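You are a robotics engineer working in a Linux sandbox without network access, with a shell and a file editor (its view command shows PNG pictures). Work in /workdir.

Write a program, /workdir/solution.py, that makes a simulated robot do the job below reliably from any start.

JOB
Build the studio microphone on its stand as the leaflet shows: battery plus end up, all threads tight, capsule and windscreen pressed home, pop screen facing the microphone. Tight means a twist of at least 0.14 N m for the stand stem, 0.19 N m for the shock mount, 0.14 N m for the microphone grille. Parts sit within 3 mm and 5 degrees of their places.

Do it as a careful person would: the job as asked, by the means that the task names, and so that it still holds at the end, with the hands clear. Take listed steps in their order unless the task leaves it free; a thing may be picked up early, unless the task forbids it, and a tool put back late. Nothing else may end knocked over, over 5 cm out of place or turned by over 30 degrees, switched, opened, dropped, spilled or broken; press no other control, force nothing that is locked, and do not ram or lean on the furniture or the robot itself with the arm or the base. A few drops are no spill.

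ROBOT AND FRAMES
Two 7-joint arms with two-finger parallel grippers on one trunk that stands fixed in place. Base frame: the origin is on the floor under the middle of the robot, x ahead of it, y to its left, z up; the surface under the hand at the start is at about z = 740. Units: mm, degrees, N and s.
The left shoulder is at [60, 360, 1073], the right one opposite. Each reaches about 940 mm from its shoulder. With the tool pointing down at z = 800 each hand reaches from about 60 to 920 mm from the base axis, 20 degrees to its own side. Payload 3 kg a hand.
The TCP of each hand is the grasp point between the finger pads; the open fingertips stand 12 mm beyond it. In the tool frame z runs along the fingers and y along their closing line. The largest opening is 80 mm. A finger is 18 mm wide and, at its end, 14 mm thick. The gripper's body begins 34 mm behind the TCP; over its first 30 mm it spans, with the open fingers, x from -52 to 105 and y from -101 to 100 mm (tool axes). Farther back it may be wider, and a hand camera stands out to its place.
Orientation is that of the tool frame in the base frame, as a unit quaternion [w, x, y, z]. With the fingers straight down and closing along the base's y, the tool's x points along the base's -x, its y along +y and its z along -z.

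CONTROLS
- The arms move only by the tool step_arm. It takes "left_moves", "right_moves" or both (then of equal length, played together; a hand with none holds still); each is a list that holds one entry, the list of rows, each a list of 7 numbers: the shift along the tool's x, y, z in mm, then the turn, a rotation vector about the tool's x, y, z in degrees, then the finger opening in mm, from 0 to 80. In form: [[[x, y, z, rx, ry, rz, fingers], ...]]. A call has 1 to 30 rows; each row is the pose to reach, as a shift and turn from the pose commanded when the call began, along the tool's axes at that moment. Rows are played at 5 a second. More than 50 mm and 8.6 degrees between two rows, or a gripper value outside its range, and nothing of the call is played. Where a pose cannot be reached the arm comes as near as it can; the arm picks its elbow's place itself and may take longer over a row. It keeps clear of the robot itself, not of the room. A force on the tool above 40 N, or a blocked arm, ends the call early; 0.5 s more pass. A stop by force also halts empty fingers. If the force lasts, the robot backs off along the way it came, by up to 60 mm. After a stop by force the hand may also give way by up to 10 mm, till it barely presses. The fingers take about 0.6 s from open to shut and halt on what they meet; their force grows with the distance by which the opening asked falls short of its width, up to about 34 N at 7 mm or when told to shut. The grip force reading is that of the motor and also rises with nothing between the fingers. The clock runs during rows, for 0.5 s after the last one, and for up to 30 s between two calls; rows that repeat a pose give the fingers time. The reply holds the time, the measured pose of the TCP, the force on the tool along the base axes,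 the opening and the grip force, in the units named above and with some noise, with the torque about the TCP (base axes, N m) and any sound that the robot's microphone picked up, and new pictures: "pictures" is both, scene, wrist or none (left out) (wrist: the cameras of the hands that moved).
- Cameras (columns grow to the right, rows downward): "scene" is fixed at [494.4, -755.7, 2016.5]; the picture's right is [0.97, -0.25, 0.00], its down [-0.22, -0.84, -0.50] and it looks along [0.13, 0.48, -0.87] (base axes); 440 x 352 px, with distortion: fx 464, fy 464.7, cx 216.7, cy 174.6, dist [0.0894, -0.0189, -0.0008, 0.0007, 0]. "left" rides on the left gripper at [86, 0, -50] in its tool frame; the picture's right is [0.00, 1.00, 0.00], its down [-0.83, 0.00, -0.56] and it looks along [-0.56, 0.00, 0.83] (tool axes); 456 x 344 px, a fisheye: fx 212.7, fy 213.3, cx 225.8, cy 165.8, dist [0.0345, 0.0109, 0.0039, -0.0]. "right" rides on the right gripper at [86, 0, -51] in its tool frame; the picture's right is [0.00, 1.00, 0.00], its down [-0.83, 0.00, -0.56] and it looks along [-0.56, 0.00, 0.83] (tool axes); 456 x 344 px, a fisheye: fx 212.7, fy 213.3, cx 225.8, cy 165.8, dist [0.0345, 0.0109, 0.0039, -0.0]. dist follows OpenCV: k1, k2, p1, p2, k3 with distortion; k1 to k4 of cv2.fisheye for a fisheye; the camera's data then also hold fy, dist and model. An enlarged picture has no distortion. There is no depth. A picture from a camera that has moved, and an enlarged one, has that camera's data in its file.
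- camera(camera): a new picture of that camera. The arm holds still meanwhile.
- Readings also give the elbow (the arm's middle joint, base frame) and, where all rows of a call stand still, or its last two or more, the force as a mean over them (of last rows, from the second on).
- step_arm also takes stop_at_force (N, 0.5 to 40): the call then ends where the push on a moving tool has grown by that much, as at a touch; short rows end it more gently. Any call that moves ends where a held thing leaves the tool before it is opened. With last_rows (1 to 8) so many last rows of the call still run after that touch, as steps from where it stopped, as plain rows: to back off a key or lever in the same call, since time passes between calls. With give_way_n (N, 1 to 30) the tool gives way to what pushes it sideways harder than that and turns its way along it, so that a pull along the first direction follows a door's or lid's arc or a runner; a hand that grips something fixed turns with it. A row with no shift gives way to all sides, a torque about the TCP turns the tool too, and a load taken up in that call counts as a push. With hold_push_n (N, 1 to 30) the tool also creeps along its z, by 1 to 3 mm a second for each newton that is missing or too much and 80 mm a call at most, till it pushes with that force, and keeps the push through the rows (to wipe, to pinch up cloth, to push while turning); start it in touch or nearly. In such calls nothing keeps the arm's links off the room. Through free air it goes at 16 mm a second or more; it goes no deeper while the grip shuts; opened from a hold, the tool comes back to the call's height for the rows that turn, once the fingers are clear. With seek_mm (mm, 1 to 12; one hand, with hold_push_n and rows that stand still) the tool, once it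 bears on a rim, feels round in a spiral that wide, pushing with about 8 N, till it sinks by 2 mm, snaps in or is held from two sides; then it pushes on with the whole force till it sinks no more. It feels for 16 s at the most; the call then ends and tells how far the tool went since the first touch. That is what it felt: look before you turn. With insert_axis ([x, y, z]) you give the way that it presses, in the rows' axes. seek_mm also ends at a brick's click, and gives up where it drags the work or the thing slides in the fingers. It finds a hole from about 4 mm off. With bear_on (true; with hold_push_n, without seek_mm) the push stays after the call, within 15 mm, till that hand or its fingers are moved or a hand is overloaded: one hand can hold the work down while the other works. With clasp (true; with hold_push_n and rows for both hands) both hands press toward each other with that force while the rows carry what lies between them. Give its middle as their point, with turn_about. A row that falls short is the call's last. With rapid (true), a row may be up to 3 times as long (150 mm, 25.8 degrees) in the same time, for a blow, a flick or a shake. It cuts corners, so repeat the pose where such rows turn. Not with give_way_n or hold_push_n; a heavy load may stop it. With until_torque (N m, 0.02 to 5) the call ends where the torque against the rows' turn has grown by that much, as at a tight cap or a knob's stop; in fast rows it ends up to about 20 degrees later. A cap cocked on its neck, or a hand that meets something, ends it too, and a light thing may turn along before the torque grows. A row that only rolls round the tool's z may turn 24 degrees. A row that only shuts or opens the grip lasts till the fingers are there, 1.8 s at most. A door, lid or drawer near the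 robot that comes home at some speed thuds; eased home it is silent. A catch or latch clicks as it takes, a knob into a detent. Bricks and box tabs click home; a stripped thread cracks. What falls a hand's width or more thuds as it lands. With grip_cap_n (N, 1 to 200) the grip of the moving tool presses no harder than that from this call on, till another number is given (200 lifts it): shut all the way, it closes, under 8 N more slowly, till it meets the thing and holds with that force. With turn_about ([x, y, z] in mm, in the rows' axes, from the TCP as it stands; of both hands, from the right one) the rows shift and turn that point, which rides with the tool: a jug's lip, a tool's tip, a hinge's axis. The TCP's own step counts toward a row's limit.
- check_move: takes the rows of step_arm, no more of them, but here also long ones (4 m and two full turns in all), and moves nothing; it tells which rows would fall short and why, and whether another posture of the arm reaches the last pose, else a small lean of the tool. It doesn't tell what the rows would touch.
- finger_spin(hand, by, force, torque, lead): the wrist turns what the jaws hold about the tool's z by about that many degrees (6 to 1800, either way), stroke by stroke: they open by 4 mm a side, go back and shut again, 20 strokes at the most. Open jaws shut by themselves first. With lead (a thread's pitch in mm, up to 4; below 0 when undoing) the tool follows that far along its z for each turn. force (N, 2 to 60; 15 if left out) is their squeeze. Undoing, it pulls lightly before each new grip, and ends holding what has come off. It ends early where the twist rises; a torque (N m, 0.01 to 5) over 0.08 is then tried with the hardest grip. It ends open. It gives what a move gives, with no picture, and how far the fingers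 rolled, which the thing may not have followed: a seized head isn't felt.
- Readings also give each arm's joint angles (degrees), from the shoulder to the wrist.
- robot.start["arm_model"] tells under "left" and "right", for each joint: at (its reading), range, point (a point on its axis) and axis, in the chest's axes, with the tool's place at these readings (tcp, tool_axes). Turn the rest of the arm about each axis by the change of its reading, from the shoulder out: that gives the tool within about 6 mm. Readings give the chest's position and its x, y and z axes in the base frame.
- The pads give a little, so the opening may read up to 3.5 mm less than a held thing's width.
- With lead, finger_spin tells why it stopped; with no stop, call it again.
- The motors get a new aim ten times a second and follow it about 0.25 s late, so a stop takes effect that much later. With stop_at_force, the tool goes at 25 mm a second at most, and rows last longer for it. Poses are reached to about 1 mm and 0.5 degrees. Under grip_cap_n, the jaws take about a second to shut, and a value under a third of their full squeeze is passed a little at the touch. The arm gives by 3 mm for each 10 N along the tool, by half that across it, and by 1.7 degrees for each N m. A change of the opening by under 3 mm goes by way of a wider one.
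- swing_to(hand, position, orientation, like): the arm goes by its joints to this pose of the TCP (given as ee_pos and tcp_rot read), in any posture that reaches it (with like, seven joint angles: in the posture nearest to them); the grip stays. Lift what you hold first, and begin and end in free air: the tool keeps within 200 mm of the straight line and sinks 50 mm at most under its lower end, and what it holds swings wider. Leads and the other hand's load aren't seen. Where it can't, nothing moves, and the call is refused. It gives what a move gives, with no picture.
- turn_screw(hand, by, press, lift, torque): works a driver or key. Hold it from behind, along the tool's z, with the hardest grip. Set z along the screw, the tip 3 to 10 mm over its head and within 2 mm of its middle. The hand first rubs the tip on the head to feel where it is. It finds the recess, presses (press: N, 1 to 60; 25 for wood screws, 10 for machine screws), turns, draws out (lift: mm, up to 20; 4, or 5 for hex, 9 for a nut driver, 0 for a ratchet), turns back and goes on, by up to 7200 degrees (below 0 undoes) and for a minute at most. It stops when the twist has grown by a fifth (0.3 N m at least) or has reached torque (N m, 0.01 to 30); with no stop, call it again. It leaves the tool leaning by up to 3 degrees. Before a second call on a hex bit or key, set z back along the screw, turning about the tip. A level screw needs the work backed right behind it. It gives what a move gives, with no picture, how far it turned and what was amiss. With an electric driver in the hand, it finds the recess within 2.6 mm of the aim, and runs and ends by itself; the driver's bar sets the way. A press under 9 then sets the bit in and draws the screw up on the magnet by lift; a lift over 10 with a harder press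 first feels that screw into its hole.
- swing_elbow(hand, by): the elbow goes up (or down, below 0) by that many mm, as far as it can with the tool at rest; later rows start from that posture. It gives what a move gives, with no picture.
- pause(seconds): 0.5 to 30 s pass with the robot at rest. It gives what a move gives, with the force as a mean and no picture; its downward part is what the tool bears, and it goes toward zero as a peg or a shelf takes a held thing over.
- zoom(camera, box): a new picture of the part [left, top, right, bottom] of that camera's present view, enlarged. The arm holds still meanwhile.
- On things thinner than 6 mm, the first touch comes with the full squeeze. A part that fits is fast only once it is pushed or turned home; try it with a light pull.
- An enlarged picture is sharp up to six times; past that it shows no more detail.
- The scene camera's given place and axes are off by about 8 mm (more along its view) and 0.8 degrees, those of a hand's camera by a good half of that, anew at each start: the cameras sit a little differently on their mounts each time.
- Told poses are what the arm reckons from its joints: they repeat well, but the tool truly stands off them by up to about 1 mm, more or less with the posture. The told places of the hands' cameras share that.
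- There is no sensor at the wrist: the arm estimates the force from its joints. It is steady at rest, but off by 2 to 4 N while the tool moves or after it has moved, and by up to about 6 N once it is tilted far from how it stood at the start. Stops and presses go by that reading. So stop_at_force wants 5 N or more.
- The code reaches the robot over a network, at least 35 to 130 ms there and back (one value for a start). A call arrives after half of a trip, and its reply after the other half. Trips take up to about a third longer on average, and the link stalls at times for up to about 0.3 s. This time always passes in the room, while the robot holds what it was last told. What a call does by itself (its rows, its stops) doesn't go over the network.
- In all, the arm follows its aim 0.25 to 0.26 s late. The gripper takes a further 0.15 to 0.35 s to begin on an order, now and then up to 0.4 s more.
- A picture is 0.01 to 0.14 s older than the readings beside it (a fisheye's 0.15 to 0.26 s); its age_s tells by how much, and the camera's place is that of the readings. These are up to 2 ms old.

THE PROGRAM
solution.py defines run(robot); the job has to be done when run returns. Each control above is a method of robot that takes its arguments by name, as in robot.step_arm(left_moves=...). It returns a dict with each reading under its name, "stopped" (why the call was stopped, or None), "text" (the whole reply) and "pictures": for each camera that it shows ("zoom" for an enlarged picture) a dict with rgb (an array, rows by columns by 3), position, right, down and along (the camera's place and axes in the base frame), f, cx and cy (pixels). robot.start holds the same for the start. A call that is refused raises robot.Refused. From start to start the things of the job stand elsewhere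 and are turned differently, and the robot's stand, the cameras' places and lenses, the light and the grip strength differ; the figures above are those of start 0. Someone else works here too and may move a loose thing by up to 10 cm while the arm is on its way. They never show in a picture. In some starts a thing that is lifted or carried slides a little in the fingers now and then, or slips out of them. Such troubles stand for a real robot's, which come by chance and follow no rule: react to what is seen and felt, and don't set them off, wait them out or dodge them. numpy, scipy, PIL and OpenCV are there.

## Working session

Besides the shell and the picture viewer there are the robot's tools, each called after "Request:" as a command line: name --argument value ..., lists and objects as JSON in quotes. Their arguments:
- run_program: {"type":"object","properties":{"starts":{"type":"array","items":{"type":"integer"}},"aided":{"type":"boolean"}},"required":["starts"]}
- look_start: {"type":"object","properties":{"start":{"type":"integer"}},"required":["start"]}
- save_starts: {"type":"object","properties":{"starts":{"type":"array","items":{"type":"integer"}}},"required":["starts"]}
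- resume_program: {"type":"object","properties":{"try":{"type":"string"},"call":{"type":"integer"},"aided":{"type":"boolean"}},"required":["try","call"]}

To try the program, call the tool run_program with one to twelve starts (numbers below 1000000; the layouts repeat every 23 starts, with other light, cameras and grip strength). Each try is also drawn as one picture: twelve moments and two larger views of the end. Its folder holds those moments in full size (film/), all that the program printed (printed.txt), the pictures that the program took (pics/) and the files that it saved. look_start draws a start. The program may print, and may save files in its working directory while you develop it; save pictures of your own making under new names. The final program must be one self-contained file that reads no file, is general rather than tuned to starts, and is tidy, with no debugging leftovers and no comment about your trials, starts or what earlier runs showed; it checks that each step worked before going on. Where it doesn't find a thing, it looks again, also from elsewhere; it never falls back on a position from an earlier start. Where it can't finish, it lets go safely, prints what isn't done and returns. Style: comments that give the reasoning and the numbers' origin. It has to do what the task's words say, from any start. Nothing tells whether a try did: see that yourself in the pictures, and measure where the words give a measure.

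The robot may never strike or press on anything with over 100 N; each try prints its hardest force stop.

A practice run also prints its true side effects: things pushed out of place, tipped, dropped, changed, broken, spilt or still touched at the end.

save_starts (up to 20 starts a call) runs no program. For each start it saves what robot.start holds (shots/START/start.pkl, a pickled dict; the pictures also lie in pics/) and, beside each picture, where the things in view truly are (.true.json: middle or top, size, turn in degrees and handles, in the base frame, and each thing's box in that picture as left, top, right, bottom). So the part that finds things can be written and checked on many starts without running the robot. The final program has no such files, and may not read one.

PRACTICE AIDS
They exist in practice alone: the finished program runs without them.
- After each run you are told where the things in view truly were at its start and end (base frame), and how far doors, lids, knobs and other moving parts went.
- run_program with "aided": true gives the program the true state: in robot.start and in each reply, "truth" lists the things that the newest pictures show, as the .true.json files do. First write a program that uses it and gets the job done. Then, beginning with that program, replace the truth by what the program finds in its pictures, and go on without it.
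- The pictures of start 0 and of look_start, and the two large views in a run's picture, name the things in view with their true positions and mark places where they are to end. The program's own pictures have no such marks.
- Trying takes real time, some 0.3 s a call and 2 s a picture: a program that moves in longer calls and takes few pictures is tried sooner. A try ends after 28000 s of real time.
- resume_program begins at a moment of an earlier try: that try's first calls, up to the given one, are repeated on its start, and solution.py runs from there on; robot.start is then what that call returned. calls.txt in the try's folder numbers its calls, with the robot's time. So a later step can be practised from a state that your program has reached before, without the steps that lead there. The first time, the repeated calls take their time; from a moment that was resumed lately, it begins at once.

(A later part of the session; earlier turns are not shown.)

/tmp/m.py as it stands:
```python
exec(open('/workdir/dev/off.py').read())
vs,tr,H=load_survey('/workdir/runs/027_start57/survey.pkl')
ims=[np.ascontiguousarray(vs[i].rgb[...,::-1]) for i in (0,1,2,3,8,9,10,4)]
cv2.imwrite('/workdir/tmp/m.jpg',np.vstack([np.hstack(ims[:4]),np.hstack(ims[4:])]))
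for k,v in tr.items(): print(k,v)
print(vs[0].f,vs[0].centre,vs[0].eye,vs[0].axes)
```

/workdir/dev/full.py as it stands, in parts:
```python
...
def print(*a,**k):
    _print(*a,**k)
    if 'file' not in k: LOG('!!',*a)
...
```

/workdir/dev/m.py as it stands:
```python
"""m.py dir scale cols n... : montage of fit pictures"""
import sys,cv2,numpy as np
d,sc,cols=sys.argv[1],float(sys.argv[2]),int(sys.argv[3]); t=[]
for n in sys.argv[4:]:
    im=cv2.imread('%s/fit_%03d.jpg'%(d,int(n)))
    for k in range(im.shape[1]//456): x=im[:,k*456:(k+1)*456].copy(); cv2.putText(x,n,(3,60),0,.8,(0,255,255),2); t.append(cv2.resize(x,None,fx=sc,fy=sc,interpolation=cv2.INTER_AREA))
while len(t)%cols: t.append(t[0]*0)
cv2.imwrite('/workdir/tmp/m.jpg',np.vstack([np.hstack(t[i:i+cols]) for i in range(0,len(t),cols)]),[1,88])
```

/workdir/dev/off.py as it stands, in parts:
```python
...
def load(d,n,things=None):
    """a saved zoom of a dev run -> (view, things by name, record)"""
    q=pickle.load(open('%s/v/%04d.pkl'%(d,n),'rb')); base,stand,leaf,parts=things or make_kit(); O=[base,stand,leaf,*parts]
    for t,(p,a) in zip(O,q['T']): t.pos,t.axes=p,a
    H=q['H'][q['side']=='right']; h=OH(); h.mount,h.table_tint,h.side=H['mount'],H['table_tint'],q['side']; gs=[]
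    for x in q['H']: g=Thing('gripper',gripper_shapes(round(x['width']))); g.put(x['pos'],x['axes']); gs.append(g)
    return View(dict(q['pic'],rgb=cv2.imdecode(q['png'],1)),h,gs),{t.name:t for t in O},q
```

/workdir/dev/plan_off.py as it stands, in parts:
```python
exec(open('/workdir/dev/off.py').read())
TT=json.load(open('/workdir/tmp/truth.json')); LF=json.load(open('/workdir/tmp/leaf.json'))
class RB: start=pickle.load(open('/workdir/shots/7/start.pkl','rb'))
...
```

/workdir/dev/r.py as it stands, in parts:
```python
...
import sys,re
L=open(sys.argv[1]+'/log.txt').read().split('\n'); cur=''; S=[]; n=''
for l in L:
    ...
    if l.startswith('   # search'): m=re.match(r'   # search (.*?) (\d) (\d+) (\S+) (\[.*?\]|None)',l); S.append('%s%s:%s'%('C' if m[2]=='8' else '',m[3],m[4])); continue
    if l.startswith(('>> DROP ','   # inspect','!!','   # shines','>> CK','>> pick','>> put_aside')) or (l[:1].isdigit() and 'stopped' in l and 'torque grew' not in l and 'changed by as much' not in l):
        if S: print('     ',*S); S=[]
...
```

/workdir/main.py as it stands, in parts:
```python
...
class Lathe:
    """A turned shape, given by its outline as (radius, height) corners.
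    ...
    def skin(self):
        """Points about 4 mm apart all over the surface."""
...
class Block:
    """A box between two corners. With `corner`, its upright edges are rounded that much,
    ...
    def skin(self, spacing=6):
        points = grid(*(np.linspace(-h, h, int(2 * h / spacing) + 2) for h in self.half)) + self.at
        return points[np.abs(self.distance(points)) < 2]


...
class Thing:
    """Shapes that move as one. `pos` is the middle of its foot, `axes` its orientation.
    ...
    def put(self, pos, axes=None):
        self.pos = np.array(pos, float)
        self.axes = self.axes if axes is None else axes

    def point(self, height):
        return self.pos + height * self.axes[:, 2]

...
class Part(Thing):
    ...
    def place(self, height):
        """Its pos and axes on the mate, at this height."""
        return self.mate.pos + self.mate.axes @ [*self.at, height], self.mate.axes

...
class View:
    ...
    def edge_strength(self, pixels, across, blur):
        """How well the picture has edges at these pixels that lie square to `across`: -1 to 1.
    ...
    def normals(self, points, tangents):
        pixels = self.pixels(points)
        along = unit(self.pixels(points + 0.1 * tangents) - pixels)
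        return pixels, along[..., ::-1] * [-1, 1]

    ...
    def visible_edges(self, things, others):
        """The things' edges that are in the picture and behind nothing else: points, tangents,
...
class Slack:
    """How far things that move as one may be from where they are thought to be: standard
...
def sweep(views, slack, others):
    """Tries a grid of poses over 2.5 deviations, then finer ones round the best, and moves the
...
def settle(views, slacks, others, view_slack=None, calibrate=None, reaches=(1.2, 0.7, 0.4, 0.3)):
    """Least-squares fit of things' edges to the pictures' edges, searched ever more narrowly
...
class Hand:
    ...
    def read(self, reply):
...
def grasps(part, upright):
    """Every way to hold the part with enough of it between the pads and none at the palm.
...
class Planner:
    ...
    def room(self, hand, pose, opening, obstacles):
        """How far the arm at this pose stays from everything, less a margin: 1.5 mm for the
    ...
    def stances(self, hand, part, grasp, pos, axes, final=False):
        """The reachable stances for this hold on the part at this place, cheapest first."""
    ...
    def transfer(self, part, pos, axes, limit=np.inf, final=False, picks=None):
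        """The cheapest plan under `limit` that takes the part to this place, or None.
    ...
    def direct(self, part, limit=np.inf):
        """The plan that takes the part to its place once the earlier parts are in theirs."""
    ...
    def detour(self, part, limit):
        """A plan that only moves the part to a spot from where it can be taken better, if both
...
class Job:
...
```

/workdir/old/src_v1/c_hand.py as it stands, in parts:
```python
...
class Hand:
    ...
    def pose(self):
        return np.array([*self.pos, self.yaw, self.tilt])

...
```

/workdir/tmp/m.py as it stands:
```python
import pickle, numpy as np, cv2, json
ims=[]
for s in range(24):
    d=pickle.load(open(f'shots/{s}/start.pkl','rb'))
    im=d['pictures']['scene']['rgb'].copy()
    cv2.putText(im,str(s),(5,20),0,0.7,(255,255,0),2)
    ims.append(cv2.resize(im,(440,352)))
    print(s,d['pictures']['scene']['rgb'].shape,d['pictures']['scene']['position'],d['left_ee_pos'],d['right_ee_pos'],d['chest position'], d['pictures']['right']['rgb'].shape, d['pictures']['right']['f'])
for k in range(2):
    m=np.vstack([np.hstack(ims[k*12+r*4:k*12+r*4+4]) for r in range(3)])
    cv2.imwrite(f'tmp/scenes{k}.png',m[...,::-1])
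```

View /workdir/tmp/m.jpg

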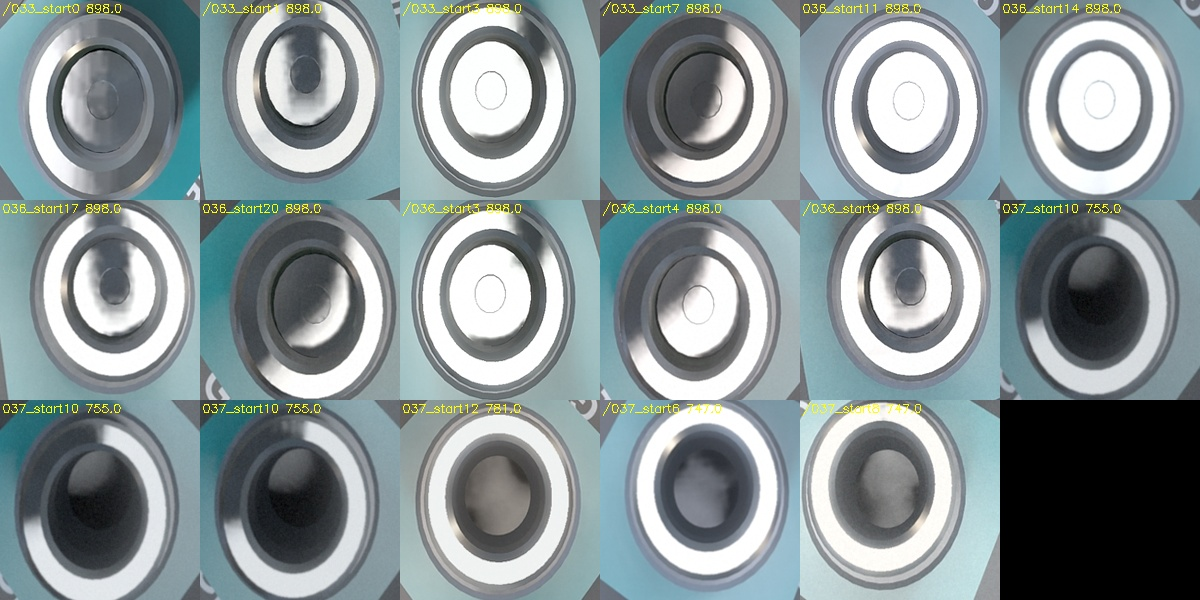

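```bash
cd /workdir && cat > /tmp/t.py <<'E'
exec(open('/workdir/dev/off.py').read())
import re
for d in sorted(glob.glob('/workdir/runs/03[2367]_*')):
    try: L=open(d+'/log.txt').read().split('\n')
    except: continue
    n=None
    for l in L:
        if ' zoom ' in l and l[0].isdigit(): n=int(l.split()[0])
        if l.startswith('   # shines'):
            v,N,q=load(d,n); t=q['truth'].get('battery'); O=list(N.values()); st=[N[k] for k in q['stack']]; b=N['battery']; b.pos=None
            sweep([v],Slack(st,(2,2,.4)),O); b.put(*b.place(b.seat))
            nub=Thing('nub',[Lathe([(0,0),(2.4,0),(2.4,1.4),(0,1.4)])]); nub.put(b.point(48.9))
            sl=Slack([nub],(.8,.8,0)); sweep([v],sl,[]); P,T,s=v.visible_edges([nub],[]); e=v.edge_strength(*v.normals(P,T),1).mean()
            s1=settle([v],[sl],[]); sl2=Slack([b],(.8,.8,0)); sweep([v],sl2,O); s2=settle([v],[sl2],O)
            print(d[-11:],t['centre'][2],len(P),'%.2f'%e,s1,sl.change[:2],'whole',s2,len(v.visible_edges([b],O)[0]))
E
python3 /tmp/t.py; cat > dev/dbg.py <<'E'
exec(open('/workdir/dev/plan_off.py').read().split("if __name__")[0])
def scene(d,n):
    j=Job(RB); K=(j.base,j.stand,j.leaflet,j.parts); v,N,q=load('/workdir/runs/'+d,n,K)
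    j.stack[:]=[N[k] for k in q['stack']]; j.planner.area=q['area']; j.planner.walls=[Block(a-h,a+h) for a,h in q['walls']]
    for h,x in zip(j.hands,q['H']): h.mount,h.table_tint=x['mount'],x['table_tint']
    return j,N,K
E
cat > /tmp/t2.py <<'E'
exec(open('/workdir/dev/dbg.py').read())
j,N,K=scene('037_start12',429); P=j.planner; r=N['ring']; w=N['windscreen']; print(r.pos,r.lean,w.pos)
print(P.direct(r),P.transfer(r,r.pos,r.axes)); was,w.pos=w.pos,None; print('without',P.direct(r),P.transfer(r,r.pos,r.axes)); w.pos=was
print(P.detour(w,np.inf))
for g in grasps(r,True)[::2]:
    st=P.stances(j.hands[0],r,g,r.pos,r.axes); s=[x for x in st if abs(x.pose[3]+90)<3]
    if s: print(g.tcp,s[0].pose,[round(P.room(j.hands[0],s[0].pose,g.opening,t.skin()),1) for t in (j.base,N['stem'],N['shock mount'],N['name cube'],N['body'],w,N['battery'])])
E
python3 /tmp/t2.py; python3 dev/m.py runs/037_start10 0.8 1 33; cp tmp/m.jpg tmp/m1.jpg; python3 dev/m.py runs/037_start12 0.8 1 68; python3 -c "
import cv2,numpy as np
cv2.imwrite('/workdir/tmp/m.jpg',np.vstack([cv2.imread('/workdir/tmp/m1.jpg'),cv2.imread('/workdir/tmp/m.jpg')]))"
```

```text
/033_start0 898.0 35 0.33 [0.82] [-0.04  0.04] whole [0.86] 32
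/033_start1 898.0 35 0.53 [0.67] [ 0.31 -0.22] whole [0.31] 22
/033_start3 898.0 37 0.82 [1.] [-0.24  0.42] whole [1.] 35
/033_start7 898.0 35 0.29 [0.52] [0.32 0.12] whole [0.85] 36
036_start11 898.0 37 0.73 [1.] [-0.61 -0.01] whole [1.] 35
036_start14 898.0 37 0.83 [1.] [ 0.01 -0.38] whole [1.] 33
036_start17 898.0 37 0.66 [0.66] [0.06 0.57] whole [0.81] 34
036_start20 898.0 35 0.23 [0.62] [ 0.76 -1.37] whole [0.82] 36
/036_start3 898.0 37 0.81 [1.] [-0.1 -0. ] whole [0.44] 22
/036_start4 898.0 35 0.74 [1.] [0.57 0.04] whole [0.95] 35
/036_start9 898.0 37 0.43 [0.78] [-0.05  0.45] whole [0.89] 34
037_start10 755.0 35 0.15 [0.19] [ 0.01 -0.46] whole [0.22] 97
037_start10 755.0 35 0.13 [0.3] [ 0.34 -0.42] whole [0.18] 62
037_start10 755.0 35 0.12 [0.23] [-0.63 -0.58] whole [0.09] 96
037_start12 781.0 44 0.30 [0.2] [-0.63 -0.18] whole [0.17] 36
/037_start6 747.0 44 0.19 [0.39] [-0.03 -0.19] whole [0.19] 22
/037_start8 747.0 39 0.20 [0.33] [1.28 0.91] whole [0.34] 36
[790.42  49.35 914.7 ] 5.176431799887078e-05 [717.96 168.19 739.8 ]
Plan(cost=np.float64(30.99796621985054), hand=<__main__.Hand object at 0x7f4032ee7cb0>, grasp=Grasp(cost=np.float64(8.5), width=33.9, opening=48, tcp=array([-5. ,  0. , 13.5]), axes=array([[-1.,  0.,  0.],
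       [ 0.,  1.,  0.],
       [ 0.,  0., -1.]])), pick=Stance(cost=np.float64(9.885773059232672), pose=array([785.88,  51.45, 928.2 , -24.94,   0.  ]), turn=np.int64(65), lift=0), place=Stance(cost=np.float64(12.612193160617867), pose=array([786.58,  52.56, 928.2 , -39.94,   0.  ]), turn=np.int64(50), lift=0)) Plan(cost=np.float64(28.271546118465345), hand=<__main__.Hand object at 0x7f4032ee7cb0>, grasp=Grasp(cost=np.float64(8.5), width=33.9, opening=48, tcp=array([-5. ,  0. , 13.5]), axes=array([[-1.,  0.,  0.],
       [ 0.,  1.,  0.],
       [ 0.,  0., -1.]])), pick=Stance(cost=np.float64(9.885773059232672), pose=array([785.88,  51.45, 928.2 , -24.94,   0.  ]), turn=np.int64(65), lift=0), place=Stance(cost=np.float64(9.885773059232672), pose=array([785.88,  51.45, 928.2 , -24.94,   0.  ]), turn=np.int64(65), lift=0))
without Plan(cost=np.float64(30.99796621985054), hand=<__main__.Hand object at 0x7f4032ee7cb0>, grasp=Grasp(cost=np.float64(8.5), width=33.9, opening=48, tcp=array([-5. ,  0. , 13.5]), axes=array([[-1.,  0.,  0.],
       [ 0.,  1.,  0.],
       [ 0.,  0., -1.]])), pick=Stance(cost=np.float64(9.885773059232672), pose=array([785.88,  51.45, 928.2 , -24.94,   0.  ]), turn=np.int64(65), lift=0), place=Stance(cost=np.float64(12.612193160617867), pose=array([786.58,  52.56, 928.2 , -39.94,   0.  ]), turn=np.int64(50), lift=0)) Plan(cost=np.float64(28.271546118465345), hand=<__main__.Hand object at 0x7f4032ee7cb0>, grasp=Grasp(cost=np.float64(8.5), width=33.9, opening=48, tcp=array([-5. ,  0. , 13.5]), axes=array([[-1.,  0.,  0.],
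       [ 0.,  1.,  0.],
       [ 0.,  0., -1.]])), pick=Stance(cost=np.float64(9.885773059232672), pose=array([785.88,  51.45, 928.2 , -24.94,   0.  ]), turn=np.int64(65), lift=0), place=Stance(cost=np.float64(9.885773059232672), pose=array([785.88,  51.45, 928.2 , -24.94,   0.  ]), turn=np.int64(65), lift=0))
(Plan(cost=np.float64(6.860674258631975), hand=<__main__.Hand object at 0x7f4032ee7cb0>, grasp=Grasp(cost=np.float64(1.5), width=56.8, opening=71, tcp=array([ 0.,  0., 38.]), axes=array([[-1.,  0.,  0.],
       [ 0.,  1.,  0.],
       [ 0.,  0., -1.]])), pick=Stance(cost=np.float64(2.964676792272954), pose=array([717.96, 168.19, 777.8 , -20.  ,   0.  ]), turn=np.int64(340), lift=0), place=Stance(cost=np.float64(2.395997466359021), pose=array([590.  ,  38.57, 778.  , -30.  ,   0.  ]), turn=np.int64(330), lift=0)), (array([590.  ,  38.57, 740.  ]), array([[1., 0., 0.],
       [0., 1., 0.],
       [0., 0., 1.]])))
[ 0.   0.  13.5] [790.42  49.35 928.2  -89.94   0.  ] [40.0, 40.0, 40.0, 40.0, np.float64(7.8), 40.0, np.float64(15.4)]
[-5.   0.  13.5] [790.41  54.35 928.2  -89.94   0.  ] [40.0, 40.0, 40.0, 40.0, np.float64(7.8), 40.0, np.float64(15.4)]
[ 0.   0.  13.5] [790.42  49.35 928.2  -89.94  10.  ] [40.0, 40.0, 40.0, 40.0, np.float64(7.8), 40.0, np.float64(15.4)]
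[-5.   0.  13.5] [790.41  54.35 928.2  -89.94  10.  ] [40.0, 40.0, 40.0, 40.0, np.float64(8.0), 40.0, np.float64(15.4)]
[ 0.   0.  13.5] [790.42  49.35 928.2  -89.94  18.  ] [40.0, 40.0, 40.0, np.float64(38.5), np.float64(7.7), 40.0, np.float64(15.4)]
[-5.   0.  13.5] [790.41  54.35 928.2  -89.94  18.  ] [40.0, 40.0, 40.0, 40.0, np.float64(8.0), 40.0, np.float64(15.4)]
[ 0.   0.  13.5] [790.42  49.35 928.2  -89.94  26.  ] [40.0, 40.0, 40.0, np.float64(34.2), np.float64(7.6), 40.0, np.float64(15.4)]
[-5.   0.  13.5] [790.41  54.35 928.2  -89.94  26.  ] [40.0, 40.0, 40.0, np.float64(33.0), np.float64(8.0), 40.0, np.float64(15.4)]
[ 0.   0.  13.5] [790.42  49.35 928.2  -89.94  34.  ] [40.0, 40.0, 40.0, np.float64(32.3), np.float64(7.6), 40.0, np.float64(15.4)]
[-5.   0.  13.5] [790.41  54.35 928.2  -89.94  34.  ] [40.0, 40.0, 40.0, np.float64(32.3), np.float64(7.9), 40.0, np.float64(15.4)]
[ 0.   0.  13.5] [790.42  49.35 928.2  -89.94  42.  ] [40.0, 40.0, 40.0, np.float64(32.3), np.float64(7.6), 40.0, np.float64(15.4)]
[-5.   0.  13.5] [790.41  54.35 928.2  -89.94  42.  ] [40.0, 40.0, 40.0, np.float64(32.3), np.float64(7.8), 40.0, np.float64(15.4)]
[ 0.   0.  13.5] [790.42  49.35 928.2  -89.94  48.  ] [40.0, 40.0, 40.0, np.float64(32.5), np.float64(7.7), 40.0, np.float64(15.4)]
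[-5.   0.  13.5] [790.41  54.35 928.2  -89.94  48.  ] [40.0, 40.0, 40.0, np.float64(32.5), np.float64(7.7), 40.0, np.float64(15.4)]
[ 0.   0.  13.5] [790.42  49.35 928.2  -89.94  56.  ] [40.0, 40.0, 40.0, np.float64(33.1), np.float64(8.0), 40.0, np.float64(15.4)]
[-5.   0.  13.5] [790.41  54.35 928.2  -89.94  56.  ] [40.0, 40.0, 40.0, np.float64(33.1), np.float64(7.6), 40.0, np.float64(15.4)]
[-5.   0.  13.5] [790.41  54.35 928.2  -89.94  65.  ] [40.0, 40.0, 40.0, np.float64(34.0), np.float64(7.7), 40.0, np.float64(15.4)]
[ 0.  0. 16.] [790.42  49.35 930.7  -89.94  26.  ] [40.0, 40.0, 40.0, np.float64(36.6), np.float64(8.0), 40.0, np.float64(15.4)]
[ 0.  0. 16.] [790.42  49.35 930.7  -89.94  34.  ] [40.0, 40.0, 40.0, np.float64(35.5), np.float64(7.8), 40.0, np.float64(15.4)]
[ 0.  0. 16.] [790.42  49.35 930.7  -89.94  42.  ] [40.0, 40.0, 40.0, np.float64(34.8), np.float64(7.8), 40.0, np.float64(15.4)]
[-5.  0. 16.] [790.41  54.35 930.7  -89.94  56.  ] [40.0, 40.0, 40.0, np.float64(35.6), np.float64(7.9), 40.0, np.float64(15.4)]
```

View /workdir/tmp/m.jpg

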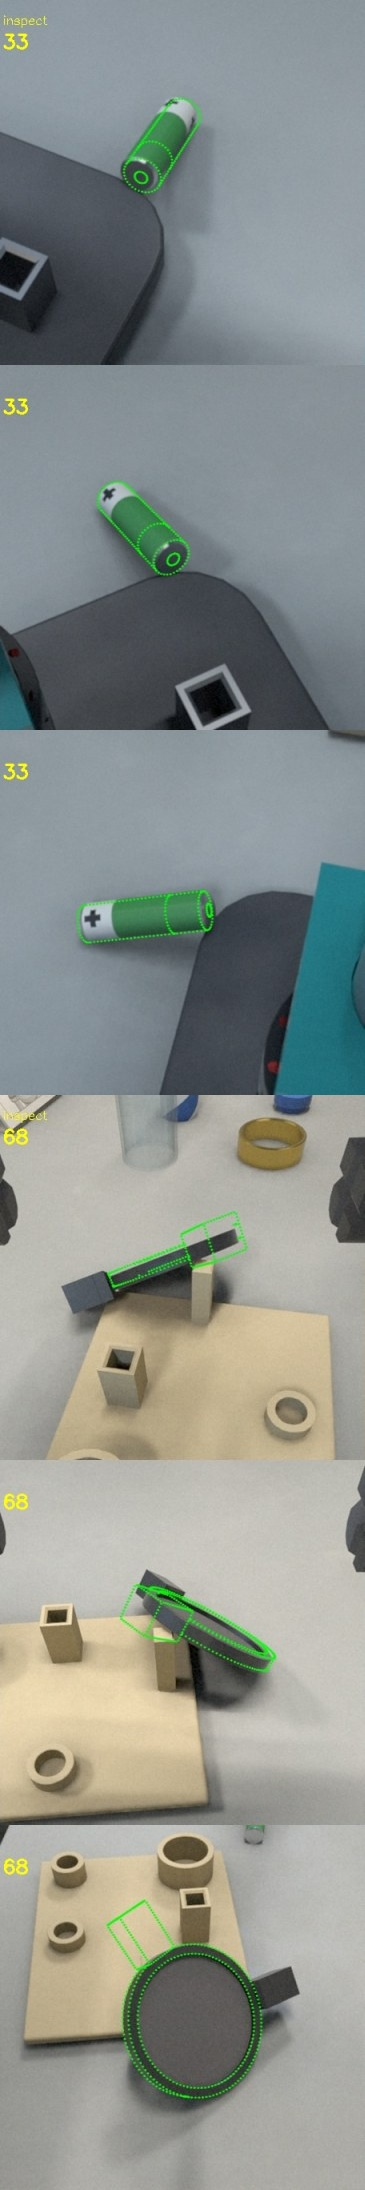

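```bash
cd /workdir && wc -l src/*.py dev/*.py && cat b.sh
```

```text
   396 src/a_core.py
   311 src/b_vision.py
   204 src/c_hand.py
   351 src/d_plan.py
   497 src/e_job.py
    23 dev/common.py
     6 dev/dbg.py
    71 dev/dims.py
    20 dev/dims2.py
    29 dev/dims3.py
    10 dev/dims4.py
    10 dev/drop.py
    27 dev/drops.py
    17 dev/e1.py
     6 dev/e10.py
    28 dev/e11.py
    12 dev/e12.py
    21 dev/e13.py
    25 dev/e14.py
    23 dev/e15.py
    19 dev/e16.py
    22 dev/e17.py
    16 dev/e2.py
    13 dev/e3.py
    15 dev/e4.py
     8 dev/e5.py
    12 dev/e6.py
    14 dev/e7.py
    13 dev/e8.py
    20 dev/e9.py
     5 dev/ed.py
    54 dev/exp.py
   102 dev/full.py
    13 dev/leafshots.py
    41 dev/lib0.py
    44 dev/lib1.py
    27 dev/lie_off.py
     8 dev/m.py
    16 dev/mont.py
    30 dev/off.py
    27 dev/onmate.py
    38 dev/plan_off.py
     2 dev/pre1.py
    12 dev/r.py
    19 dev/s.py
    15 dev/t1.py
    80 dev/vis1.py
     7 dev/vv.py
  2779 total
#!/bin/bash
cd /workdir; cat src/*.py > main.py
if [ -n "$1" ]; then cat main.py dev/common.py > solution.py; for t in "$@"; do cat dev/$t.py >> solution.py; done; else cp main.py solution.py; fi
python3 -c "import ast;ast.parse(open('solution.py').read())"
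```

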